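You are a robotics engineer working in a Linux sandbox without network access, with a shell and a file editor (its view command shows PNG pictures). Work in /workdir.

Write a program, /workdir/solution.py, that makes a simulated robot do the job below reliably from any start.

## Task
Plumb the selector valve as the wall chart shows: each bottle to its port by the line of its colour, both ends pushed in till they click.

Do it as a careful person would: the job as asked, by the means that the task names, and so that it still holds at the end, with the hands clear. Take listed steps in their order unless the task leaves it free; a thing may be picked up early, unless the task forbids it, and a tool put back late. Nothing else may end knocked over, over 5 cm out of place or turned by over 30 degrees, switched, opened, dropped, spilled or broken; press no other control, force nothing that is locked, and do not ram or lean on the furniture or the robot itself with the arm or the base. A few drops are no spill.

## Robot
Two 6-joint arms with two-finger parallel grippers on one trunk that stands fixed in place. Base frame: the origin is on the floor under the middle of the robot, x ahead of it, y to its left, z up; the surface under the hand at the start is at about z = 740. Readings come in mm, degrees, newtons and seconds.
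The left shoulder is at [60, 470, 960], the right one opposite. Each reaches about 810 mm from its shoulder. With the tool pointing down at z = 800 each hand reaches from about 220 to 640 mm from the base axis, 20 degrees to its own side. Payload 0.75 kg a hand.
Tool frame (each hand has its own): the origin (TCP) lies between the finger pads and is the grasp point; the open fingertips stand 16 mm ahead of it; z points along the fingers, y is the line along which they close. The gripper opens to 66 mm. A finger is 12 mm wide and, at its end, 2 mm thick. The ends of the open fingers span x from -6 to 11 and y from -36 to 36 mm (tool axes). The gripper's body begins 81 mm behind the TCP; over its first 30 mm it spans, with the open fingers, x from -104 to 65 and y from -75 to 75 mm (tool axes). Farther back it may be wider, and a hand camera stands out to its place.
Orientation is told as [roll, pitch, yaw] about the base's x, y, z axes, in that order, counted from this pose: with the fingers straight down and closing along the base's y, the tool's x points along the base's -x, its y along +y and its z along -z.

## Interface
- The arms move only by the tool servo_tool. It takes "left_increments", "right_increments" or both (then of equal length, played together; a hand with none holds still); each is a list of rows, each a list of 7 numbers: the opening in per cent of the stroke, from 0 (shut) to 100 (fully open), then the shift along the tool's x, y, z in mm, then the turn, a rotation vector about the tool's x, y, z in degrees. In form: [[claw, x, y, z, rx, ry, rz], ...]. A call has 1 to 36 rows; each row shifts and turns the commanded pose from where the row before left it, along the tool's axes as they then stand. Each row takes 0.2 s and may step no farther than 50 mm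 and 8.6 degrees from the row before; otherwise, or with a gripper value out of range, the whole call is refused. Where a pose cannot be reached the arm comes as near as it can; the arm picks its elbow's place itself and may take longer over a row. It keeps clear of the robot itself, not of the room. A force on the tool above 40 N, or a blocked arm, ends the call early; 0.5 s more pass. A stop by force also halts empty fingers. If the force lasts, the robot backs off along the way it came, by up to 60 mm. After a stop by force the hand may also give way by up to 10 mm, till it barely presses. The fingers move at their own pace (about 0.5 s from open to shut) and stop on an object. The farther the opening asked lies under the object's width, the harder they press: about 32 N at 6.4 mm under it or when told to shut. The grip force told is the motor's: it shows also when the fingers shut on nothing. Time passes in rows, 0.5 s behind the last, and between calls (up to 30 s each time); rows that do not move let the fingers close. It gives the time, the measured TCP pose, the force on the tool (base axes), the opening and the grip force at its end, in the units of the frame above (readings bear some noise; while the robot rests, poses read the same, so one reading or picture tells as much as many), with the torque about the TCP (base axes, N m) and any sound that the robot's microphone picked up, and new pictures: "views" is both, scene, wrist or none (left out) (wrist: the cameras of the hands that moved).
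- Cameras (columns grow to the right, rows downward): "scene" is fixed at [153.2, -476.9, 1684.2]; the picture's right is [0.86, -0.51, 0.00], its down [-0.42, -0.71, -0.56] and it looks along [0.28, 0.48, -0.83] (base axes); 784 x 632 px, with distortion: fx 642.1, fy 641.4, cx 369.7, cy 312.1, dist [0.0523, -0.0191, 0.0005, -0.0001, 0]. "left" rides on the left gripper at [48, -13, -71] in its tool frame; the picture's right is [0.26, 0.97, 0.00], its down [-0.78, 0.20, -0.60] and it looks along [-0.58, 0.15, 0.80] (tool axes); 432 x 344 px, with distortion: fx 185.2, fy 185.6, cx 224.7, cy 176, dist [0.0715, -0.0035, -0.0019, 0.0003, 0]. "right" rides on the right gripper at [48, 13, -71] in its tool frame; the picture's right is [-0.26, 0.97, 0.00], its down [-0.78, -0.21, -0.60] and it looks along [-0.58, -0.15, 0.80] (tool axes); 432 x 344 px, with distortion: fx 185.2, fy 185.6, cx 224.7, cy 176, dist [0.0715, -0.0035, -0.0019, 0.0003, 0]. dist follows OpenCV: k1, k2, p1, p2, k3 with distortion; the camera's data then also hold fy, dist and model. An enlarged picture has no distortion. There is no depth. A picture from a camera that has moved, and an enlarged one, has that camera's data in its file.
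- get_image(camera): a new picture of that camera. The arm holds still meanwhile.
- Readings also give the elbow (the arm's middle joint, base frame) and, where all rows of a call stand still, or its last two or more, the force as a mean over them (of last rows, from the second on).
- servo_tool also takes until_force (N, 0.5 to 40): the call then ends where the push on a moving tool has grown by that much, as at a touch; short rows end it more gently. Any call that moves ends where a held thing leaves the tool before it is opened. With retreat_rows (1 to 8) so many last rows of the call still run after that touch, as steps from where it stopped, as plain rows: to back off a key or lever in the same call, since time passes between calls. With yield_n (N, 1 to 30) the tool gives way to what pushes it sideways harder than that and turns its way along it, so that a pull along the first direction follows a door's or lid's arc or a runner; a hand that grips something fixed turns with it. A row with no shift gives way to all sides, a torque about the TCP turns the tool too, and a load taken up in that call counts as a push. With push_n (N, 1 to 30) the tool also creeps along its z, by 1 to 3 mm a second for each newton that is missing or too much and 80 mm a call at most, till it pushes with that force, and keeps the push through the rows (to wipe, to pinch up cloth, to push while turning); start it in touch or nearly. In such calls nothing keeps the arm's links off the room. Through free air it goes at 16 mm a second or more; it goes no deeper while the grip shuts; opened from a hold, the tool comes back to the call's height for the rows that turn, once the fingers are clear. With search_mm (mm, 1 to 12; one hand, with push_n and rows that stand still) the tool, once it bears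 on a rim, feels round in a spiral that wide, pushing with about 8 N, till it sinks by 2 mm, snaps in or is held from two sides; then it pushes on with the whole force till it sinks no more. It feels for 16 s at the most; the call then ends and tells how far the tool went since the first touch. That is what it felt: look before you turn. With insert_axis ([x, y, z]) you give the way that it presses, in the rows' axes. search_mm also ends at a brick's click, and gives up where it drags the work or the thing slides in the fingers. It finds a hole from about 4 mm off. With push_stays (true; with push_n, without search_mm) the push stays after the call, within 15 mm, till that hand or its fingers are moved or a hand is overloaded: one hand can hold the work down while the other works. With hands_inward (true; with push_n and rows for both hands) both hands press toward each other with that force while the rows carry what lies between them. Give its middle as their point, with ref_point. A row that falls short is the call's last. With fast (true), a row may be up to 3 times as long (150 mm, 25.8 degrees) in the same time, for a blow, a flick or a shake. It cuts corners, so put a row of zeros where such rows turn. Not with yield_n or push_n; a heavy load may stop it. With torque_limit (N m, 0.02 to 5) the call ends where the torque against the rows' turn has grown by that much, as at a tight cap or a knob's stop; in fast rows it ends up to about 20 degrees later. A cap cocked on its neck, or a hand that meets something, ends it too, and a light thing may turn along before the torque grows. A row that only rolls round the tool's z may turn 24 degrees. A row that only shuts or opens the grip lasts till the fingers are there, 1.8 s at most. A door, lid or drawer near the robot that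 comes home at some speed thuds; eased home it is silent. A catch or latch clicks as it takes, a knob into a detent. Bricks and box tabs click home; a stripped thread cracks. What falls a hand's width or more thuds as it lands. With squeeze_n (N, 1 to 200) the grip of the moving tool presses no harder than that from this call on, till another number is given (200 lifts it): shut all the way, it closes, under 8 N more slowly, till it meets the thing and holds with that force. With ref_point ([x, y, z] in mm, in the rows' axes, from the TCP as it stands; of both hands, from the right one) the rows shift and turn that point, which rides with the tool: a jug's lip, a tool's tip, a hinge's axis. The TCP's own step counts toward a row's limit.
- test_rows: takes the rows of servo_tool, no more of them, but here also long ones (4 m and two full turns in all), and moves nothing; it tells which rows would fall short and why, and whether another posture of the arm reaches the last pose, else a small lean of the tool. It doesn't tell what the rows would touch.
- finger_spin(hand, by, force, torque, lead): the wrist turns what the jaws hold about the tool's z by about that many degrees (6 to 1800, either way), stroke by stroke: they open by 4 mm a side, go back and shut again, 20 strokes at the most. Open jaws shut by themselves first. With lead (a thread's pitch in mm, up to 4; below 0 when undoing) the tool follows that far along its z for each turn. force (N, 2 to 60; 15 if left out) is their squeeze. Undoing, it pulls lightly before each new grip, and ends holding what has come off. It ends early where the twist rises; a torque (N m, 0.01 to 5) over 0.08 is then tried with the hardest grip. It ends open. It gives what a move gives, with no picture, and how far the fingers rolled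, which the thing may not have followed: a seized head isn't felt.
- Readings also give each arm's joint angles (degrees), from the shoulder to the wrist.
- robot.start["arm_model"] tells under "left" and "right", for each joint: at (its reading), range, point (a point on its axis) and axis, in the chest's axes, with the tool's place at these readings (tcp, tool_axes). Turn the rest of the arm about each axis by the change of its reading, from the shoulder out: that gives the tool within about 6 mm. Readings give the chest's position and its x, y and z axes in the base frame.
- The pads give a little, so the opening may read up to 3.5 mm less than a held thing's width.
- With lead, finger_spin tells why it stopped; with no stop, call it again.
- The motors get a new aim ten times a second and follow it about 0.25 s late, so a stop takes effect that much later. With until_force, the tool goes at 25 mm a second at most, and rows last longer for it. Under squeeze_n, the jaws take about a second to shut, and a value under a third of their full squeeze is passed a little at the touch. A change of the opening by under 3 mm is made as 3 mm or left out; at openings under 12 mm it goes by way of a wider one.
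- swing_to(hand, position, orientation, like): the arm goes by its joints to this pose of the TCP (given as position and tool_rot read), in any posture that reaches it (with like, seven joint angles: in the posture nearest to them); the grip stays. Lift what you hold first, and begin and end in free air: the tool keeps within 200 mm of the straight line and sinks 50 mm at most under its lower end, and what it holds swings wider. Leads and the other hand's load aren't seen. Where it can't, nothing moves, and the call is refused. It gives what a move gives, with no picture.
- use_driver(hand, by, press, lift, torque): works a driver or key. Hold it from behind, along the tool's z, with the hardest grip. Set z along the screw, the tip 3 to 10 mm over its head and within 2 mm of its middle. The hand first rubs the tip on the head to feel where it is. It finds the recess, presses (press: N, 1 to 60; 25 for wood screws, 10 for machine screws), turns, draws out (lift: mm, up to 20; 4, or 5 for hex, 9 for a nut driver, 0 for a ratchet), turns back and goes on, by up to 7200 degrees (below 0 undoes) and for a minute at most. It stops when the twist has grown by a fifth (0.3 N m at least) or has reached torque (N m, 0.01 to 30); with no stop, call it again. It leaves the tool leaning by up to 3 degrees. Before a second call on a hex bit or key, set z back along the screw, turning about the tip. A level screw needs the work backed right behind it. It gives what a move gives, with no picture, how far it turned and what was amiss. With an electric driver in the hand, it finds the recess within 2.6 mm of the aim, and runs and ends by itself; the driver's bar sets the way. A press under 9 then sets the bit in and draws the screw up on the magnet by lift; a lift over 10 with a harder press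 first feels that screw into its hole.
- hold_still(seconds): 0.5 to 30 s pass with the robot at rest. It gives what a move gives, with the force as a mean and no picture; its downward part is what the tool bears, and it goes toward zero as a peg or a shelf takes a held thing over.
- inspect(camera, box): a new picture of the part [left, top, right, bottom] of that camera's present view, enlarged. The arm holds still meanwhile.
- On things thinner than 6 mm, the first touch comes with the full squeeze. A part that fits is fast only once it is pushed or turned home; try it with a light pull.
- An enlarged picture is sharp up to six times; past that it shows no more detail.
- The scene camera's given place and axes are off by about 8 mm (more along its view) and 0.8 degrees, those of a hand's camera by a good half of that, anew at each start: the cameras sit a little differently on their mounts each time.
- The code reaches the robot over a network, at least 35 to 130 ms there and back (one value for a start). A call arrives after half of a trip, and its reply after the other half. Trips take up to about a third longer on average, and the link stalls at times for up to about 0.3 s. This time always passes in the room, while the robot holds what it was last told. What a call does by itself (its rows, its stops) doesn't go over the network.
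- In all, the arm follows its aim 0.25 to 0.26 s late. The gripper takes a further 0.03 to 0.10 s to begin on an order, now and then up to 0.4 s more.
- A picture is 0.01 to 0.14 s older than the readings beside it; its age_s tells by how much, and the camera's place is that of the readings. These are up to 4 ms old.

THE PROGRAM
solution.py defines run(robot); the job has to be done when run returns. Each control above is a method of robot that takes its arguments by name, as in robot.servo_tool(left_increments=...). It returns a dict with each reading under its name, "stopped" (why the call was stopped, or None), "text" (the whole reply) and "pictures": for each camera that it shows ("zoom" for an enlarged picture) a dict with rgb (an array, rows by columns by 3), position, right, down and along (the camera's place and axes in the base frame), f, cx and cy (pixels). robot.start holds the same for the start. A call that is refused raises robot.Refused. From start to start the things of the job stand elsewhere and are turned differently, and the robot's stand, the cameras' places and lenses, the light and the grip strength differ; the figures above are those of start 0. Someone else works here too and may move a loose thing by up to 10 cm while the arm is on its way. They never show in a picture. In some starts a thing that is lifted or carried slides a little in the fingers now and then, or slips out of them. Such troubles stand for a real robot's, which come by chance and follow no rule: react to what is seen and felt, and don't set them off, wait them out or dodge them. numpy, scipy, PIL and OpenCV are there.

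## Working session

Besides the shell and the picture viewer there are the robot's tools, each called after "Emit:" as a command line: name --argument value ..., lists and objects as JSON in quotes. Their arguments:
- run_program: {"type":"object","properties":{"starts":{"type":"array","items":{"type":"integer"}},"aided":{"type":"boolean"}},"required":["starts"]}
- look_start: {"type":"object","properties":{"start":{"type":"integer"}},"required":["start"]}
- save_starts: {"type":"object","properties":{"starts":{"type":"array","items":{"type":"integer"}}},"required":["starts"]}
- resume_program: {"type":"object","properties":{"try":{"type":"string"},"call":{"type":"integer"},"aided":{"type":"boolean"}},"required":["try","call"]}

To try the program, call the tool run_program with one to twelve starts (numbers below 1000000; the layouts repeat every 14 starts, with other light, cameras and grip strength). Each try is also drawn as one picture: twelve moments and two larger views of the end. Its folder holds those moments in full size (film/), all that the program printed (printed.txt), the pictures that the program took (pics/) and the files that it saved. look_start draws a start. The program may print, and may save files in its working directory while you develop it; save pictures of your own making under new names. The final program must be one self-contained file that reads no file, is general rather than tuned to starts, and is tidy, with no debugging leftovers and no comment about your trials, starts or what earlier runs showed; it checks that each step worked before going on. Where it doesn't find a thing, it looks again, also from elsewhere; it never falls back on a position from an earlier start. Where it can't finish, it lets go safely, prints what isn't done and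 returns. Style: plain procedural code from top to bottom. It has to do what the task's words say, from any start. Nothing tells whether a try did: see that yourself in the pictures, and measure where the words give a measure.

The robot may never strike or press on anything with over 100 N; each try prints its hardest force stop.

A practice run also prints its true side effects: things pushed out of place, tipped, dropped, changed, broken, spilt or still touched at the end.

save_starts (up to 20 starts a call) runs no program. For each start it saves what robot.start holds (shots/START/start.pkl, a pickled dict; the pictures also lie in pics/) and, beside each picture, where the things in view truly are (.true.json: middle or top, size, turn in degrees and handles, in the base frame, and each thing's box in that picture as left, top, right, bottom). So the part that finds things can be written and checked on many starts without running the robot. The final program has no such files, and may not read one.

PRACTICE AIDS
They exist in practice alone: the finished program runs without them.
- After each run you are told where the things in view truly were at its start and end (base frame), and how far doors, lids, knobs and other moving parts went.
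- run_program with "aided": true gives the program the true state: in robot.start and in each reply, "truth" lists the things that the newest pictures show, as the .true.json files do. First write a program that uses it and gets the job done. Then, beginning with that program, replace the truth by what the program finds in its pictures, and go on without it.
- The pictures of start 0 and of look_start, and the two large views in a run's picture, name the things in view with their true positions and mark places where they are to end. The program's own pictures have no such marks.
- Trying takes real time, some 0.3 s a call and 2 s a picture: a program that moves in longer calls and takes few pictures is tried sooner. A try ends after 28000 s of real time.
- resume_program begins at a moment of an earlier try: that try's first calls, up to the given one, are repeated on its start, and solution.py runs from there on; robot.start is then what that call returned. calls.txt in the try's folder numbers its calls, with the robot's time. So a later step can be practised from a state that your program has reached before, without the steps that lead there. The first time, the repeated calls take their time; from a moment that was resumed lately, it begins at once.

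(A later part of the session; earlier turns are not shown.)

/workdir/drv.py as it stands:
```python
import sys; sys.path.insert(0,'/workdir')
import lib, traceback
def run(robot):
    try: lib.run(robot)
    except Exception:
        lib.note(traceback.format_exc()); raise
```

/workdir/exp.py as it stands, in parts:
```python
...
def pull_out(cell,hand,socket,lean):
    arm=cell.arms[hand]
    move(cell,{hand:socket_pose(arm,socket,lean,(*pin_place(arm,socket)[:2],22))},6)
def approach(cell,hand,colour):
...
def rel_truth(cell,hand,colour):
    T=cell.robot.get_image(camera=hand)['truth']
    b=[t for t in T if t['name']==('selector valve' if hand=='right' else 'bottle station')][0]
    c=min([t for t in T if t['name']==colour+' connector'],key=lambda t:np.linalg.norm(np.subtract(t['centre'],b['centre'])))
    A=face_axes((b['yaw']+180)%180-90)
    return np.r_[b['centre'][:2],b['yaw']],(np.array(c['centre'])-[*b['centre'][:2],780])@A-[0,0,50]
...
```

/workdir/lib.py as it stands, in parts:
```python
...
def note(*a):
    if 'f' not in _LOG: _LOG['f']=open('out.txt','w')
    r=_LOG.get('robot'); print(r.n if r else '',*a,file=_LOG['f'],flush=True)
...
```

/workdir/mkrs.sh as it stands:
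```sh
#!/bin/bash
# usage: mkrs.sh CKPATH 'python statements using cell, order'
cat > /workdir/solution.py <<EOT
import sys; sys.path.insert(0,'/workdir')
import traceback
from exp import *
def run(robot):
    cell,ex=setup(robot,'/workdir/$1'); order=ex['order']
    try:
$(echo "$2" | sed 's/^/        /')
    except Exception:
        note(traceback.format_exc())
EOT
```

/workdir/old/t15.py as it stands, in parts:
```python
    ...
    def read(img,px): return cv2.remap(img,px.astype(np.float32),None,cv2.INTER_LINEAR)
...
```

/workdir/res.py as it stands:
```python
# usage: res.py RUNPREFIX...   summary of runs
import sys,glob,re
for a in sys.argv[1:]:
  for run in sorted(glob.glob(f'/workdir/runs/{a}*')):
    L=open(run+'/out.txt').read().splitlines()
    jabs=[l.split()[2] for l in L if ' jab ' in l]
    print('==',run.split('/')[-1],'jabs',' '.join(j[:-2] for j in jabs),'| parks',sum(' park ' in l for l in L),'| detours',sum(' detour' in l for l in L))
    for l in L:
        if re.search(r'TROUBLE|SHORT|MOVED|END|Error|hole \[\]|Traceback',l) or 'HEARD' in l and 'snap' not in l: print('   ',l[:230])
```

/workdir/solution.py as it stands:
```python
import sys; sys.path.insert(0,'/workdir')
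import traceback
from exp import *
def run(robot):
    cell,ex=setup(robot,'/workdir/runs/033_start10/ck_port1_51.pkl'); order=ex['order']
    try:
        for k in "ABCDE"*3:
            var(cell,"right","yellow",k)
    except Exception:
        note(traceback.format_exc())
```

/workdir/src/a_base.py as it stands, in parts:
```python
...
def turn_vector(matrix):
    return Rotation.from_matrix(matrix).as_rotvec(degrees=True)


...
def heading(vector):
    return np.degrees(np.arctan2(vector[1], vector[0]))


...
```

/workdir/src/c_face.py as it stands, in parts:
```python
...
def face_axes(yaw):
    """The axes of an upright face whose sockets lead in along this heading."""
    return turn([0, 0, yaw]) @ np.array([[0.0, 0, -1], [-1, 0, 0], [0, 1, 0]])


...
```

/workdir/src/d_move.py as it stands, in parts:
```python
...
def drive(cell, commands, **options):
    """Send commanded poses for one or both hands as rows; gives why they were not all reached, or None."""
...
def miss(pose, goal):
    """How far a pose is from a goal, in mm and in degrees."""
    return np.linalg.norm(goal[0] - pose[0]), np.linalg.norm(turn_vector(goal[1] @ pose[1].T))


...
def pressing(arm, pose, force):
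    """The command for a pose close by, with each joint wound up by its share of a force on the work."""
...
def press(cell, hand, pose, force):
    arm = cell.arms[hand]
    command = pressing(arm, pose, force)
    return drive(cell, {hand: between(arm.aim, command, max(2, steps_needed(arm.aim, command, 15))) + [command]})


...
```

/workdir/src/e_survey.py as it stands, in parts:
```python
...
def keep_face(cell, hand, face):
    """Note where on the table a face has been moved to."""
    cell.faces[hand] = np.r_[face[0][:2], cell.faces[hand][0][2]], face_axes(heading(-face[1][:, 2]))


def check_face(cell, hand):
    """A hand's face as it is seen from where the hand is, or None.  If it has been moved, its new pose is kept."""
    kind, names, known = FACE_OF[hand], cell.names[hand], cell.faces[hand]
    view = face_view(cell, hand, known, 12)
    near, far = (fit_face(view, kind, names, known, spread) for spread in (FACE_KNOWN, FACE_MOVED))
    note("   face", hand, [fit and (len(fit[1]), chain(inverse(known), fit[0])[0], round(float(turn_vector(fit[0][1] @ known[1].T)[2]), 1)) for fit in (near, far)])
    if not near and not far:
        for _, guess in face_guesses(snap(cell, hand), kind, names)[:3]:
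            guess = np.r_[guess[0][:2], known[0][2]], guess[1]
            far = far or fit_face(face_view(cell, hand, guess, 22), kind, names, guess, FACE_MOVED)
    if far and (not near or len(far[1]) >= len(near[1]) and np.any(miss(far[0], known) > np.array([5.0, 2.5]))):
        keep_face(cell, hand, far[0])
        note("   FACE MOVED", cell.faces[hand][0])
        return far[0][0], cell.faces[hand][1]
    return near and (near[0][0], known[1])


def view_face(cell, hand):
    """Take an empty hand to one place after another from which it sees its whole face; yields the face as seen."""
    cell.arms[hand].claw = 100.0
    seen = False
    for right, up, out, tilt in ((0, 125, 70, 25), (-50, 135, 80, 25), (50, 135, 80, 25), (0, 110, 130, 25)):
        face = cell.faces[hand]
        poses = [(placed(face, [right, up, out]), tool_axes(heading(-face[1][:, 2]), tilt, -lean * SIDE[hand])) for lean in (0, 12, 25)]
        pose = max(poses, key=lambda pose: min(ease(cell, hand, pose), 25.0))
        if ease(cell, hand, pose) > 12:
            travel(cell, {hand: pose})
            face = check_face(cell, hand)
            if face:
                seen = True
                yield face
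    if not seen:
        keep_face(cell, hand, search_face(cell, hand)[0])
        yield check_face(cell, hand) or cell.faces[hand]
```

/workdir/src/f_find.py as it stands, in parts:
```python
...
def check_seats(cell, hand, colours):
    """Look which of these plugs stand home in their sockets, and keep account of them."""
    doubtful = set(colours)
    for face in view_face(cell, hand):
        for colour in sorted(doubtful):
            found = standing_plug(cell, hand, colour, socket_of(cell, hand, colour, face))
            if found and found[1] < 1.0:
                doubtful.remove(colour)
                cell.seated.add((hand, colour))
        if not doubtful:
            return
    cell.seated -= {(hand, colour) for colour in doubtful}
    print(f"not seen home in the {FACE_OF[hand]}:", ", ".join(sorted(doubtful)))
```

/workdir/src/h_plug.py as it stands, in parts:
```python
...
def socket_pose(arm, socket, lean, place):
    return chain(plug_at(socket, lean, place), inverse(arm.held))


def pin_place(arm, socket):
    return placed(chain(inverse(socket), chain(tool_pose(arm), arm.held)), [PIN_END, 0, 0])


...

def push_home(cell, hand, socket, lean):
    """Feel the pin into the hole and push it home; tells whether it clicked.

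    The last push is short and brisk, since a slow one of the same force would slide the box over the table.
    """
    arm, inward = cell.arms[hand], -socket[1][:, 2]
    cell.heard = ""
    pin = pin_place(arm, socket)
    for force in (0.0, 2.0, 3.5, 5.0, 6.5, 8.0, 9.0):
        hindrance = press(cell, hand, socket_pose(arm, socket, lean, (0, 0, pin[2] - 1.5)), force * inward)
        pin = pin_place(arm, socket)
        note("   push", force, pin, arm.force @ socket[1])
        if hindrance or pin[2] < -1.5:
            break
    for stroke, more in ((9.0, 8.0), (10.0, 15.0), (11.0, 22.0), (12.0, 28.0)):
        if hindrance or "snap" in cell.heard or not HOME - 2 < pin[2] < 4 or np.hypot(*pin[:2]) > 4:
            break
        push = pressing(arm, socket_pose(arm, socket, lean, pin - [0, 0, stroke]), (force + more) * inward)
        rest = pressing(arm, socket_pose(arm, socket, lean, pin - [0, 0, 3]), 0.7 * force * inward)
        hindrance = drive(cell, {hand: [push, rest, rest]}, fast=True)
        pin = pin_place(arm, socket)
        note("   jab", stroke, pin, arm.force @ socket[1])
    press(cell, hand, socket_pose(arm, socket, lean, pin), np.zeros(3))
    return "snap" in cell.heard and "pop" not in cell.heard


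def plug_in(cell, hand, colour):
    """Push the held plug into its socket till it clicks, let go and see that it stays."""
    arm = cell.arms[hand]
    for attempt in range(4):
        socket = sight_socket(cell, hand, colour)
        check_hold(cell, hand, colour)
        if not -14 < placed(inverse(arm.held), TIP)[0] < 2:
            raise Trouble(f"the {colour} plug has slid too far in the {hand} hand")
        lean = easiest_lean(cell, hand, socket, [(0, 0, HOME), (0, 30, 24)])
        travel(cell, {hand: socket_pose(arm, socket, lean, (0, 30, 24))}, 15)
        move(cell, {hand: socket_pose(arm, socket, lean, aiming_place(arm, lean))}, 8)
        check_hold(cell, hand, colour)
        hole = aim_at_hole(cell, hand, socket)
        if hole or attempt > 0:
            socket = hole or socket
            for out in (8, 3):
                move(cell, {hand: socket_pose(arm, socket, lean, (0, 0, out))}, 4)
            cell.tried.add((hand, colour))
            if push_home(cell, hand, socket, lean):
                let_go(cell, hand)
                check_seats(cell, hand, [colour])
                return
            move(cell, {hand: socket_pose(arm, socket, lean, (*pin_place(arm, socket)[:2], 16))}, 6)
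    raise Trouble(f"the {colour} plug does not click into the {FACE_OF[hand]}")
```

```bash
cd /workdir && cp -r src old/src5 && python - <<'EOF'
p='src/h_plug.py'; s=open(p).read()
old=s[s.index('def push_home'):s.index('def plug_in')]
new='''def push_home(cell, hand, socket, lean):
    """Feel the pin into the hole and push it home, a little harder each time; tells whether it clicked.

    The hand tends to ride up, which jams the pin, so it is held down a little.  The firm pushes are short,
    since a lasting one would slide the box over the table.
    """
    arm, inward = cell.arms[hand], -socket[1][:, 2]
    cell.heard = ""
    pin = pin_place(arm, socket)
    for force in PUSHES:
        near, far = (socket_pose(arm, socket, lean, (0, 0, pin[2] - stroke)) for stroke in (1.5, 4.0))
        down = -UP * np.clip(2 + pin[1], 0, 4) * (pin[2] < -1.5)
        if pin[2] < -3.5 or force > 10:
            push, rest = pressing(arm, far, (force + 3) * inward + down), pressing(arm, near, 0.6 * force * inward + down)
            hindrance = drive(cell, {hand: [push, rest, rest]}, fast=True)
        else:
            hindrance = press(cell, hand, near, force * inward + down)
        pin = pin_place(arm, socket)
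        note("   push", force, pin, arm.force @ socket[1])
        if hindrance or "snap" in cell.heard or pin[2] < HOME - 4 or np.hypot(*pin[:2]) > 4.5:
            break
    note("   jab", f"{force}{'' if 'snap' in cell.heard else 'X'}", pin)
    press(cell, hand, socket_pose(arm, socket, lean, (0, 0, pin[2])), np.zeros(3))
    return "snap" in cell.heard and "pop" not in cell.heard


'''
s=s.replace(old,new)
s=s.replace('''up, out
''','''up, out
PUSHES = (0, 2, 3.5, 5, 6.5, 8, 9.5, 11, 12.5, 14, 16, 18, 21, 24, 28, 32, 36)
''',1)
open(p,'w').write(s)
s=open('res.py').read().replace("' '.join(j[:-2] for j in jabs)","' '.join(jabs)"); open('res.py','w').write(s)
EOF
cat >> exp.py <<'EOF'
def real(cell,hand,colour):
    arm=cell.arms[hand]
    socket,lean=approach(cell,hand,colour)
    b0,_=rel_truth(cell,hand,colour)
    ok=push_home(cell,hand,socket,lean)
    b,c=rel_truth(cell,hand,colour)
    note('  VAR',ok,'box',b-b0,'plug',np.round(c[2],1),'held',turn_vector(arm.held[1]))
    pull_out(cell,hand,socket,lean)
EOF
./mkrs.sh runs/033_start10/ck_port1_51.pkl 'for k in range(12):
    real(cell,"right","yellow")'
```

```text
(no output)
```

Emit:
resume_program --try "033_start10" --call 172 --aided true

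```text
start 10: the program ran to its end; ended at 510 s after 263 calls; force stops 0; side effects: ln yellow line b is still touched; picture: runs/037_start10/film.png
truly, at the start (base frame, mm): green line middle [222.0, -102.0, 743.0]; green connector middle [220.0, 139.0, 747.0], turned -4.0 degrees; green connector middle [224.0, -342.0, 747.0], turned -8.0 degrees; red line middle [274.0, -87.0, 743.0]; red connector middle [285.0, 153.0, 747.0], turned -15.0 degrees; red connector middle [263.0, -328.0, 747.0], turned -8.0 degrees; purple line middle [329.0, -42.0, 743.0]; purple connector middle [329.0, 199.0, 747.0], turned -7.0 degrees; purple connector middle [330.0, -283.0, 747.0], turned -5.0 degrees; yellow line middle [359.0, -60.0, 743.0]; yellow connector middle [359.0, 181.0, 747.0], turned -9.0 degrees; yellow connector middle [359.0, -301.0, 747.0], turned -8.0 degrees; blue line middle [391.0, -107.0, 743.0]; blue connector middle [394.0, 134.0, 747.0], turned -6.0 degrees; blue connector middle [388.0, -347.0, 747.0], turned -8.0 degrees; selector valve middle [552.0, -235.0, 797.0], turned -112.0 degrees
truly, at the end (base frame, mm): green line middle [222.0, -102.0, 743.0]; green connector middle [220.0, 139.0, 747.0], turned -4.0 degrees; green connector middle [224.0, -342.0, 747.0], turned -8.0 degrees; red line middle [274.0, -87.0, 743.0]; red connector middle [285.0, 153.0, 747.0], turned -15.0 degrees; red connector middle [263.0, -328.0, 747.0], turned -8.0 degrees; purple line middle [326.0, -42.0, 743.0]; purple connector middle [329.0, 199.0, 747.0], turned 2.0 degrees; purple connector middle [329.0, -283.0, 747.0], turned 0.0 degrees; yellow line middle [363.0, -20.0, 759.0]; yellow connector middle [490.0, 108.0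, 780.0], turned -5.0 degrees; yellow connector middle [463.0, -133.0, 784.0], turned -87.0 degrees; blue line middle [397.0, -144.0, 758.0]; blue connector middle [461.0, -305.0, 780.0], turned -158.0 degrees; selector valve middle [545.0, -238.0, 797.0], turned -104.0 degrees; bottle station middle [569.0, 86.0, 826.0], turned -68.0 degrees
```

```bash
cd /workdir && R=$(ls -d runs/037*); grep -E "VAR|jab|Trace|Troub|Error" $R/out.txt | cut -c1-170 | paste - -
```

```text
18    jab 12.5 [-0.22 -0.49 -9.7 ]	20   VAR True box [1. 0. 0.] plug 13.4 held [   0.32 -149.25   -2.67]
39    jab 11 [-0.43 -0.8  -7.7 ]	41   VAR True box [0. 0. 0.] plug 15.3 held [  -0.55 -151.12   -2.07]
62    jab 14 [ 0.1   0.49 -7.41]	64   VAR True box [1. 0. 0.] plug 14.4 held [  -0.31 -149.36   -2.07]
87    jab 18 [ -1.65   2.02 -14.03]	89   VAR True box [ 4. -1. -1.] plug 13.1 held [  -0.51 -151.38   -1.92]
108    jab 11 [-0.2  -0.09 -7.07]	110   VAR True box [0. 0. 0.] plug 13.8 held [   0.49 -150.22    0.42]
129    jab 11 [-0.43  0.91 -6.54]	131   VAR True box [0. 0. 0.] plug 15.4 held [   0.78 -152.28    0.26]
150    jab 11 [-0.05  0.28 -9.33]	152   VAR True box [0. 0. 0.] plug 13.9 held [   0.41 -154.44    0.27]
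171    jab 11 [ 0.05  0.53 -7.43]	173   VAR True box [0. 0. 0.] plug 14.2 held [   0.58 -154.72    0.09]
194    jab 14 [-0.16  0.64 -9.72]	196   VAR True box [1. 0. 0.] plug 14.4 held [   0.47 -156.8     0.36]
215    jab 11 [ 0.12  0.59 -7.5 ]	217   VAR True box [0. 0. 0.] plug 14.3 held [   0.51 -157.95   -0.01]
236    jab 11 [ -0.67  -0.11 -11.  ]	238   VAR True box [ 1. -1. -1.] plug 14.2 held [   0.43 -160.49   -0.24]
260    jab 16X [ -2.47   2.61 -16.81]	262   VAR False box [ 7. -2. -3.] plug 17.6 held [   0.84 -161.88   -0.39]
```

```bash
cd /workdir && sed -i 's/cap=750/cap=950/' dev.py && cp drv.py solution.py
```

```text
(no output)
```

Emit:
run_program --starts '[14,30,18,19,24,20]'

```text
start 14: the program ran to its end; ended at 621 s after 470 calls; force stops 0; side effects: none; picture: runs/038_start14/film.png
truly, at the start (base frame, mm): green line middle [237.0, 9.0, 743.0]; green connector middle [227.0, 250.0, 747.0], turned -2.0 degrees; green connector middle [247.0, -232.0, 747.0], turned -6.0 degrees; red line middle [272.0, -30.0, 743.0]; red connector middle [261.0, 210.0, 747.0], turned -10.0 degrees; red connector middle [283.0, -271.0, 747.0], turned -3.0 degrees; purple line middle [327.0, -22.0, 743.0]; purple connector middle [325.0, 219.0, 747.0], turned -7.0 degrees; purple connector middle [328.0, -263.0, 747.0], turned -4.0 degrees; yellow line middle [358.0, -55.0, 743.0]; yellow connector middle [356.0, 186.0, 747.0], turned -7.0 degrees; yellow connector middle [359.0, -295.0, 747.0], turned -6.0 degrees; blue line middle [395.0, -23.0, 743.0]; blue connector middle [392.0, 218.0, 747.0], turned -5.0 degrees; blue connector middle [397.0, -263.0, 747.0], turned -6.0 degrees; bottle station middle [538.0, 138.0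, 826.0], turned -62.0 degrees
truly, at the end (base frame, mm): green line middle [416.0, -73.0, 763.0]; green connector middle [482.0, 107.0, 780.0], turned 52.0 degrees; green connector middle [543.0, -212.0, 780.0], turned -60.0 degrees; red line middle [391.0, 8.0, 762.0]; red connector middle [435.0, 195.0, 780.0], turned -42.0 degrees; red connector middle [530.0, -127.0, 780.0], turned -12.0 degrees; purple line middle [417.0, -100.0, 757.0]; purple connector middle [530.0, 19.0, 780.0], turned -62.0 degrees; purple connector middle [537.0, -170.0, 780.0], turned -77.0 degrees; yellow line middle [385.0, -3.0, 756.0]; yellow connector middle [458.0, 151.0, 780.0], turned -35.0 degrees; yellow connector middle [526.0, -84.0, 780.0], turned 166.0 degrees; blue line middle [430.0, -118.0, 756.0]; blue connector middle [505.0, 63.0, 780.0], turned -57.0 degrees; blue connector middle [548.0, -255.0, 780.0], turned -98.0 degrees; bottle station middle [539.0, 138.0, 826.0], turned -62.0 degrees
all five lines are plugged in at both ends

start 30: the program ran to its end; ended at 780 s after 652 calls; force stops 0; side effects: none; picture: runs/038_start30/film.png
truly, at the start (base frame, mm): green line middle [216.0, 63.0, 743.0]; green connector middle [230.0, 304.0, 747.0], turned -8.0 degrees; green connector middle [202.0, -177.0, 747.0], turned -11.0 degrees; red line middle [276.0, 81.0, 743.0]; red connector middle [267.0, 322.0, 747.0], turned -10.0 degrees; red connector middle [285.0, -159.0, 747.0], turned -3.0 degrees; purple line middle [384.0, 40.0, 743.0]; purple connector middle [325.0, 260.0, 747.0], turned -15.0 degrees; purple connector middle [438.0, -186.0, 747.0], turned -12.0 degrees; yellow line middle [412.0, 102.0, 743.0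]; yellow connector middle [363.0, 338.0, 747.0], turned 0.0 degrees; yellow connector middle [461.0, -133.0, 747.0], turned 5.0 degrees; blue line middle [382.0, 53.0, 744.0]; blue connector middle [437.0, 270.0, 747.0], turned -170.0 degrees; blue connector middle [345.0, -165.0, 747.0], turned -20.0 degrees; selector valve middle [581.0, -67.0, 797.0], turned -87.0 degrees
truly, at the end (base frame, mm): green line middle [429.0, 57.0, 762.0]; green connector middle [524.0, 218.0, 780.0], turned 6.0 degrees; green connector middle [521.0, -111.0, 780.0], turned -107.0 degrees; red line middle [436.0, 151.0, 763.0]; red connector middle [526.0, 318.0, 780.0], turned 87.0 degrees; red connector middle [518.0, -25.0, 780.0], turned -91.0 degrees; purple line middle [403.0, 28.0, 755.0]; purple connector middle [522.0, 118.0, 780.0], turned 13.0 degrees; purple connector middle [519.0, -68.0, 780.0], turned -121.0 degrees; yellow line middle [428.0, 120.0, 756.0]; yellow connector middle [525.0, 268.0, 780.0], turned 82.0 degrees; yellow connector middle [517.0, 18.0, 780.0], turned -88.0 degrees; blue line middle [430.0, 17.0, 758.0]; blue connector middle [523.0, 168.0, 780.0], turned 14.0 degrees; blue connector middle [522.0, -154.0, 780.0], turned -116.0 degrees; rotor plate middle [385.0, -515.0, 744.0], turned -90.0 degrees
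not seen home in the valve: green
not seen home in the station: purple
not seen home in the station: purple
all five lines are plugged in at both ends

start 18: the program ran to its end; ended at 641 s after 488 calls; force stops 0; side effects: none; picture: runs/038_start18/film.png
truly, at the start (base frame, mm): green line middle [208.0, -24.0, 743.0]; green connector middle [195.0, 217.0, 747.0], turned -1.0 degrees; green connector middle [221.0, -264.0, 747.0], turned -5.0 degrees; red line middle [266.0, -55.0, 743.0]; red connector middle [279.0, 186.0, 747.0], turned -12.0 degrees; red connector middle [252.0, -295.0, 747.0], turned -7.0 degrees; purple line middle [294.0, 11.0, 743.0]; purple connector middle [324.0, 250.0, 747.0], turned -15.0 degrees; purple connector middle [264.0, -228.0, 747.0], turned -10.0 degrees; yellow line middle [358.0, -20.0, 743.0]; yellow connector middle [362.0, 221.0, 747.0], turned -8.0 degrees; yellow connector middle [354.0, -261.0, 747.0], turned -7.0 degrees; blue line middle [439.0, -54.0, 743.0]; blue connector middle [460.0, 186.0, 747.0], turned -11.0 degrees; blue connector middle [418.0, -294.0, 747.0], turned -12.0 degrees; bottle station middle [580.0, 119.0, 826.0], turned -99.0 degrees
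truly, at the end (base frame, mm): green line middle [406.0, -16.0, 763.0]; green connector middle [517.0, 129.0, 780.0], turned -54.0 degrees; green connector middle [480.0, -198.0, 780.0], turned 175.0 degrees; red line middle [426.0, 72.0, 765.0]; red connector middle [532.0, 228.0, 780.0], turned -98.0 degrees; red connector middle [497.0, -114.0, 779.0], turned -104.0 degrees; purple line middle [379.0, -40.0, 756.0]; purple connector middle [502.0, 31.0, 780.0], turned -93.0 degrees; purple connector middle [489.0, -157.0, 780.0], turned 109.0 degrees; yellow line middle [405.0, 71.0, 756.0]; yellow connector middle [523.0, 179.0, 780.0], turned -8.0 degrees; yellow connector middle [506.0, -72.0, 780.0], turned -111.0 degrees; blue line middle [396.0, -66.0, 757.0]; blue connector middle [509.0, 80.0, 780.0], turned -54.0 degrees; blue connector middle [471.0, -240.0, 780.0], turned -146.0 degrees; selector valve middle [552.0, -169.0, 797.0], turned -102.0 degrees
all five lines are plugged in at both ends

start 19: the program ran to its end; ended at 554 s after 448 calls; force stops 0; side effects: none; picture: runs/038_start19/film.png
truly, at the start (base frame, mm): green line middle [273.0, 28.0, 743.0]; green connector middle [269.0, 269.0, 747.0], turned -3.0 degrees; green connector middle [277.0, -213.0, 747.0], turned -10.0 degrees; red line middle [298.0, -41.0, 743.0]; red connector middle [261.0, 197.0, 747.0], turned 5.0 degrees; red connector middle [332.0, -280.0, 747.0], turned 7.0 degrees; purple line middle [371.0, 36.0, 743.0]; purple connector middle [365.0, 277.0, 747.0], turned -6.0 degrees; purple connector middle [377.0, -204.0, 747.0], turned -3.0 degrees; yellow line middle [409.0, -27.0, 743.0]; yellow connector middle [414.0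, 214.0, 747.0], turned -3.0 degrees; yellow connector middle [406.0, -267.0, 747.0], turned -1.0 degrees; blue line middle [426.0, 37.0, 743.0]; blue connector middle [428.0, 278.0, 747.0], turned -5.0 degrees; blue connector middle [420.0, -204.0, 747.0], turned -6.0 degrees; selector valve middle [561.0, -166.0, 797.0], turned -97.0 degrees
truly, at the end (base frame, mm): green line middle [442.0, -20.0, 763.0]; green connector middle [574.0, 121.0, 780.0], turned -51.0 degrees; green connector middle [493.0, -201.0, 780.0], turned -135.0 degrees; red line middle [457.0, 69.0, 763.0]; red connector middle [583.0, 221.0, 780.0], turned 147.0 degrees; red connector middle [503.0, -116.0, 780.0], turned -133.0 degrees; purple line middle [419.0, -33.0, 755.0]; purple connector middle [564.0, 22.0, 779.0], turned -90.0 degrees; purple connector middle [498.0, -158.0, 779.0], turned -167.0 degrees; yellow line middle [436.0, 70.0, 755.0]; yellow connector middle [579.0, 171.0, 780.0], turned -3.0 degrees; yellow connector middle [508.0, -73.0, 780.0], turned -117.0 degrees; blue line middle [436.0, -68.0, 755.0]; blue connector middle [568.0, 72.0, 779.0], turned -88.0 degrees; blue connector middle [487.0, -244.0, 780.0], turned -122.0 degrees; selector valve middle [562.0, -166.0, 797.0], turned -97.0 degrees
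all five lines are plugged in at both ends

start 24: the program ran to its end; ended at 644 s after 496 calls; force stops 0; side effects: none; picture: runs/038_start24/film.png
truly, at the start (base frame, mm): green line middle [222.0, -102.0, 743.0]; green connector middle [220.0, 139.0, 747.0], turned -4.0 degrees; green connector middle [224.0, -342.0, 747.0], turned -8.0 degrees; red line middle [274.0, -87.0, 743.0]; red connector middle [285.0, 153.0, 747.0], turned -15.0 degrees; red connector middle [263.0, -328.0, 747.0], turned -8.0 degrees; purple line middle [329.0, -42.0, 743.0]; purple connector middle [329.0, 199.0, 747.0], turned -7.0 degrees; purple connector middle [330.0, -283.0, 747.0], turned -5.0 degrees; yellow line middle [359.0, -60.0, 743.0]; yellow connector middle [359.0, 181.0, 747.0], turned -9.0 degrees; yellow connector middle [359.0, -301.0, 747.0], turned -8.0 degrees; blue line middle [391.0, -107.0, 743.0]; blue connector middle [394.0, 134.0, 747.0], turned -6.0 degrees; blue connector middle [388.0, -347.0, 747.0], turned -8.0 degrees; bottle station middle [568.0, 85.0, 826.0], turned -68.0 degrees
truly, at the end (base frame, mm): green line middle [389.0, -85.0, 763.0]; green connector middle [510.0, 61.0, 780.0], turned -67.0 degrees; green connector middle [476.0, -250.0, 780.0], turned -122.0 degrees; red line middle [390.0, -12.0, 761.0]; red connector middle [471.0, 153.0, 780.0], turned -26.0 degrees; red connector middle [509.0, -171.0, 780.0], turned -137.0 degrees; purple line middle [402.0, -106.0, 759.0]; purple connector middle [548.0, -31.0, 780.0], turned -69.0 degrees; purple connector middle [492.0, -211.0, 780.0], turned -139.0 degrees; yellow line middle [394.0, -25.0, 758.0]; yellow connector middle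 [490.0, 107.0, 780.0], turned -60.0 degrees; yellow connector middle [525.0, -131.0, 780.0], turned -118.0 degrees; blue line middle [392.0, -130.0, 757.0]; blue connector middle [529.0, 15.0, 780.0], turned -66.0 degrees; blue connector middle [460.0, -290.0, 780.0], turned -141.0 degrees; selector valve middle [552.0, -235.0, 797.0], turned -112.0 degrees
all five lines are plugged in at both ends

start 20: the program ran to its end; ended at 631 s after 495 calls; force stops 0; side effects: none; picture: runs/038_start20/film.png
truly, at the start (base frame, mm): green line middle [255.0, -26.0, 743.0]; green connector middle [258.0, 214.0, 747.0], turned -10.0 degrees; green connector middle [258.0, -266.0, 747.0], turned -4.0 degrees; red line middle [307.0, -98.0, 743.0]; red connector middle [324.0, 138.0, 747.0], turned -20.0 degrees; red connector middle [333.0, -337.0, 747.0], turned 4.0 degrees; purple line middle [370.0, -65.0, 743.0]; purple connector middle [363.0, 176.0, 747.0], turned -5.0 degrees; purple connector middle [378.0, -306.0, 747.0], turned -3.0 degrees; yellow line middle [409.0, -60.0, 743.0]; yellow connector middle [409.0, 181.0, 747.0], turned -9.0 degrees; yellow connector middle [409.0, -301.0, 747.0], turned -8.0 degrees; blue line middle [457.0, -102.0, 743.0]; blue connector middle [459.0, 139.0, 747.0], turned -6.0 degrees; blue connector middle [453.0, -343.0, 747.0], turned -8.0 degrees; bottle station middle [570.0, 72.0, 826.0], turned -92.0 degrees
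truly, at the end (base frame, mm): green line middle [423.0, -96.0, 765.0]; green connector middle [507.0, 75.0, 779.0], turned 40.0 degrees; green connector middle [511.0, -268.0, 780.0], turned 78.0 degrees; red line middle [425.0, -5.0, 766.0]; red connector middle [511.0, 175.0, 780.0], turned 58.0 degrees; red connector middle [497.0, -184.0, 780.0], turned -137.0 degrees; purple line middle [388.0, -129.0, 755.0]; purple connector middle [502.0, -25.0, 780.0], turned -89.0 degrees; purple connector middle [505.0, -226.0, 780.0], turned -128.0 degrees; yellow line middle [393.0, -7.0, 755.0]; yellow connector middle [508.0, 125.0, 780.0], turned -15.0 degrees; yellow connector middle [490.0, -141.0, 779.0], turned -152.0 degrees; blue line middle [425.0, -147.0, 756.0]; blue connector middle [504.0, 25.0, 780.0], turned -86.0 degrees; blue connector middle [517.0, -311.0, 780.0], turned 100.0 degrees; selector valve middle [568.0, -216.0, 797.0], turned -81.0 degrees
all five lines are plugged in at both ends
```

```bash
cd /workdir && python res.py 038 | cut -c1-200 | uniq | head -60
```

```text
== 038_start14 jabs 12.5 9.5 11 9.5 14 8 11 8 14 8 | parks 1 | detours 0
    470 END []
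== 038_start18 jabs 11 11 8 14 11 11 8 12.5 8 11 | parks 2 | detours 0
    488 END []
== 038_start19 jabs 8 9.5 8 11 11 9.5 11 9.5 12.5 11 | parks 0 | detours 0
    448 END []
== 038_start20 jabs 12.5 8 9.5 9.5 11 8 9.5 9.5 12.5 9.5 | parks 2 | detours 0
    495 END []
== 038_start24 jabs 11 9.5 11 12.5 12.5 11 11 11 12.5 9.5 | parks 2 | detours 0
    496 END []
== 038_start30 jabs 8 14 8 9.5 8 8 8 9.5 8 9.5 11 11 9.5 | parks 2 | detours 0
    305    FACE MOVED [534.87 215.45 790.34]
    482    HEARD pop
    553    HEARD pop
    605    HEARD pop
    631    FACE MOVED [532.69 215.61 790.34]
    652 END []
```

```bash
cd /workdir && grep -E "standing|face |jab|MOVED|pop" runs/038_start30/out.txt | awk '$1>=280' | cut -c1-150 | head -70; grep -h standing runs/03[018]*/out.txt | grep -v nothing | python3 -c "
import sys,re,numpy as np
A=np.array([[float(x) for x in re.findall(r'-?\d+\.?\d*(?:e-?\d+)?',l.split('[')[1])] for l in sys.stdin])
print(len(A),np.percentile(A,[0,1,5,50,95,99,100],axis=0).round(2))"
```

```text
305    face left [(4, array([-0.02, -0.68, -0.44]), 0.0), (4, array([ 0.21, -2.57, -2.69]), 1.9)]
305    FACE MOVED [534.87 215.45 790.34]
318    jab 8 [ -0.8   -0.46 -10.02]
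324    face left [(5, array([ 0.07, -0.77,  2.64]), -1.9), (5, array([ 0.04, -0.86,  2.61]), -2.0)]
325    standing left red [ 0.23  0.96 -5.51] 1.65
329    face right [(5, array([-1.41,  0.37, -2.75]), -1.0), (5, array([-1.45,  0.26, -2.86]), -1.2)]
343    jab 9.5 [ 0.43 -0.75 -8.75]
349    face right [(6, array([-1.17, -0.19, -3.04]), -1.1), (6, array([-1.16, -0.24, -3.09]), -1.1)]
350    standing right red [ 0.49  1.48 -2.07] 1.75
411    face left [(4, array([-0.21, -0.85,  2.4 ]), -1.9), (4, array([-0.3 , -0.73,  2.48]), -1.9)]
424    jab 8 [-0.03 -0.02 -7.2 ]
430    face left [(4, array([-0.1 , -0.52,  2.27]), -2.0), (4, array([-0.11, -0.53,  2.23]), -2.0)]
431    standing left green [-0.16  1.17 -0.73] 1.63
435    face right [(4, array([-1.39, -0.27, -3.02]), -1.0), (4, array([-1.41, -0.26, -3.  ]), -1.1)]
449    jab 9.5 [ 0.09 -0.39 -5.85]
455    face right [(5, array([-1.1 , -0.17, -3.44]), -1.1), (5, array([-1.12, -0.16, -3.43]), -1.2)]
456    standing right green [-0.34  2.17  1.12] 1.69
458    face right [(5, array([-1.26,  0.15, -3.36]), -1.0), (5, array([-1.18, -0.02, -3.53]), -1.1)]
459    standing right green [-0.74  1.76  1.09] 1.69
461    face right [(5, array([-1.1 , -0.64, -3.41]), -1.0), (5, array([-1.07, -0.53, -3.34]), -1.1)]
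462    standing right green [-0.11  2.19  1.49] 1.71
464    face right [(4, array([-1.98,  0.38, -3.13]), -0.7), (4, array([-1.9 ,  0.19, -3.52]), -1.2)]
465    standing right green [-0.42  1.94  1.6 ] 1.68
469    face right [(5, array([-1.  , -0.29, -3.3 ]), -1.1), (5, array([-1.01, -0.28, -3.3 ]), -1.2)]
471    standing right green [-0.27  2.01  1.29] 1.67
482    HEARD pop
486    face right [(4, array([-1.59, -0.17, -3.42]), -1.0), (4, array([-1.65, -0.2 , -3.41]), -1.2)]
501    jab 11 [-0.4   0.7  -6.19]
507    face right [(5, array([-0.94, -0.27, -3.32]), -1.1), (5, array([-0.93, -0.29, -3.33]), -1.1)]
508    standing right green [-0.41  1.87 -0.47] 1.69
512    face left [(4, array([-0.08, -1.  ,  2.19]), -1.9), (4, array([-0.13, -1.08,  2.13]), -2.0)]
513    standing left blue [0.24 1.12 0.25] 1.69
514    standing left green [-0.25  1.28 -0.85] 1.62
515    standing left purple [-0.26  1.25  3.34] 1.64
516    standing left red [ 0.43  1.29 -5.03] 1.65
517    standing left yellow [ 0.12  1.61 -2.9 ] 1.68
519    face left [(4, array([-0.08, -0.92,  1.87]), -1.9), (4, array([-0.03, -0.99,  1.8 ]), -2.0)]
520    standing left purple [-0.69  0.88  3.49] 1.68
522    face left [(4, array([-0.11, -0.86,  2.26]), -1.9), (4, array([-0.14, -0.74,  2.4 ]), -2.0)]
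523    standing left purple [-0.05  1.54  4.  ] 1.65
525    face left [None, None]
532    face right [(5, array([-0.98, -0.15, -3.56]), -1.1), (5, array([-0.97, -0.18, -3.58]), -1.2)]
533    standing right blue [-0.72  1.66  0.82] 1.69
534    standing right green [-0.28  1.79 -0.12] 1.67
535    standing right purple [ 0.13  1.45 -0.15] 1.69
536    standing right red [ 0.34  1.51 -1.84] 1.75
537    standing right yellow [ 0.48  1.59 -2.85] 1.76
541    face left [(4, array([-0.13, -0.71,  2.44]), -1.9), (4, array([-0.12, -0.81,  2.32]), -1.9)]
543    standing left purple [-0.48  1.1   3.38] 1.62
553    HEARD pop
557    face left [(4, array([-0.33, -0.69,  2.6 ]), -1.9), (4, array([-0.41, -0.59,  2.64]), -2.1)]
572    jab 11 [ 0.36  0.74 -5.01]
578    face left [(4, array([-0.35, -0.54,  2.35]), -2.0), (4, array([-0.33, -0.55,  2.33]), -2.0)]
579    standing left purple [-0.38  1.11  2.06] 1.63
581    face left [(4, array([-0.31, -1.02,  1.68]), -1.9), (4, array([-0.29, -1.05,  1.61]), -1.9)]
582    standing left purple [-0.85  1.09  2.36] 1.68
584    face left [(4, array([-0.12, -0.62,  2.3 ]), -1.9), (4, array([-0.11, -0.6 ,  2.32]), -2.0)]
585    standing left purple [-0.38  1.41  2.53] 1.65
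587    face left [None, None]
595    face left [(4, array([-0.19, -0.66,  2.52]), -1.9), (4, array([-0.16, -0.59,  2.59]), -2.0)]
597    standing left purple [-0.39  1.21  2.03] 1.63
605    HEARD pop
609    face left [(4, array([-0.04, -0.65,  2.48]), -2.0), (4, array([-0.07, -0.54,  2.63]), -2.1)]
623    jab 9.5 [ 0.49  1.15 -5.21]
629    face left [None, None]
631    FACE MOVED [532.69 215.61 790.34]
632    standing left purple [-0.76  1.53 -1.08] 1.62
636    face left [(4, array([-0.08, -0.9 ,  0.06]), 0.1), None]
637    standing left blue [-0.31  1.25 -1.54] 1.68
638    standing left green [-0.45  1.21 -0.77] 1.63
399 [[-1.28 -0.11 -5.51  1.6 ]
 [-1.14  0.28 -3.43  1.62]
 [-1.01  0.66 -2.34  1.64]
 [-0.14  1.32 -1.32  1.7 ]
 [ 0.49  1.91  0.19  1.75]
 [ 0.69  2.04  2.55  1.76]
 [ 1.05  2.25  4.    1.77]]
```

```bash
cd /workdir && python - <<'EOF'
import re,glob,numpy as np
from numpy import array
np.set_printoptions(precision=2,suppress=True,linewidth=200)
D={}
for f in sorted(glob.glob('runs/038*/out.txt')+glob.glob('runs/031_start9/out.txt')+glob.glob('runs/031_start11/out.txt')+glob.glob('runs/030_start[017]/out.txt')):
    if 'start30' in f: continue
    for l in open(f):
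        if ' face ' in l:
            h=l.split()[2]; near,far=eval(l[l.index('['):])
            D.setdefault((h,near[0] if near else 0),[]).append([*near[1],near[2]] if near else [0,0,0,0])
            if far and (not near or far[0]>near[0]): print(f[5:16],l.strip())
for k in sorted(D): A=np.array(D[k]); print(k,len(A),'sd',A.std(0),'max',np.abs(A).max(0))
EOF
```

```text
030_start0/ 241    face left [(6, array([-0.54, -0.48, -1.77]), 0.4), (7, array([-0.56, -0.5 , -1.83]), 0.4)]
031_start11 402    face left [(3, array([ 0.67,  0.54, -2.84]), 0.5), (4, array([ 0.68,  0.47, -2.9 ]), 0.5)]
031_start9/ 419    face left [(3, array([-0.38, -0.22, -2.04]), 0.0), (4, array([-0.43, -0.02, -1.81]), 0.2)]
038_start18 309    face left [(5, array([-0.19, -0.84, -0.52]), 0.5), (6, array([-0.19, -0.78, -0.47]), 0.5)]
038_start18 328    face left [(4, array([-0.46,  0.17, -0.19]), -0.0), (5, array([-0.43,  0.05, -0.42]), -0.1)]
('left', 3) 3 sd [0.44 0.35 0.96 0.26] max [0.67 0.54 2.84 0.5 ]
('left', 4) 19 sd [0.37 0.57 0.72 0.42] max [0.95 1.61 2.63 1.1 ]
('left', 5) 23 sd [0.52 0.38 0.59 0.25] max [1.04 1.09 2.5  0.7 ]
('left', 6) 16 sd [0.4  0.38 0.84 0.3 ] max [1.1  0.93 2.21 0.7 ]
('left', 7) 27 sd [0.4  0.35 0.6  0.19] max [1.27 0.97 2.05 0.6 ]
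('left', 8) 13 sd [0.38 0.3  0.47 0.13] max [1.31 0.84 1.04 0.3 ]
('left', 9) 9 sd [0.45 0.37 0.54 0.13] max [1.49 1.14 1.28 0.2 ]
('right', 4) 6 sd [0.4  0.24 0.68 0.3 ] max [1.03 0.93 2.46 0.6 ]
('right', 5) 28 sd [0.36 0.19 0.88 0.22] max [1.1  0.96 3.44 0.6 ]
('right', 6) 18 sd [0.42 0.25 0.82 0.24] max [1.25 0.93 2.92 0.6 ]
('right', 7) 22 sd [0.36 0.22 0.67 0.28] max [1.39 0.77 2.34 0.7 ]
('right', 8) 22 sd [0.49 0.33 0.63 0.3 ] max [1.74 1.15 1.95 0.7 ]
('right', 9) 10 sd [0.36 0.3  0.56 0.25] max [1.56 0.98 1.35 0.8 ]
('right', 10) 4 sd [0.59 0.3  0.64 0.07] max [0.88 0.71 1.44 0.2 ]
```

```bash
cd /workdir && python - <<'EOF'
p='src/e_survey.py'; s=open(p).read()
old=s[s.index('    if far and (not near or len(far[1]) >= len'):s.index('def view_face')]
new='''    fit = far if far and (not near or len(far[1]) > len(near[1])) else near
    if not fit:
        return None
    if miss(fit[0], known)[0] > 4: note("   FACE MOVED", fit[0][0])
    if len(fit[1]) > 3:
        keep_face(cell, hand, fit[0])
    return fit[0][0], face_axes(heading(-fit[0][1][:, 2]))


'''
s=s.replace(old,new)
s=s.replace('''"""A hand's face as it is seen from where the hand is, or None.  If it has been moved, its new pose is kept."""''','''"""A hand's face as it is seen from where the hand is, or None.  It may have been moved, so that pose is kept."""''')
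open(p,'w').write(s)
p='src/f_find.py'; s=open(p).read()
s=s.replace('found[1] < 1.0','found[1] < 1.5'); open(p,'w').write(s)
EOF
python -c "
import lib
for k in (100001,234567,345680,456791,567893,678905,789012,890126): print(k,k%14)"
```

```text
100001 13
234567 11
345680 6
456791 13
567893 11
678905 3
789012 0
890126 6
```

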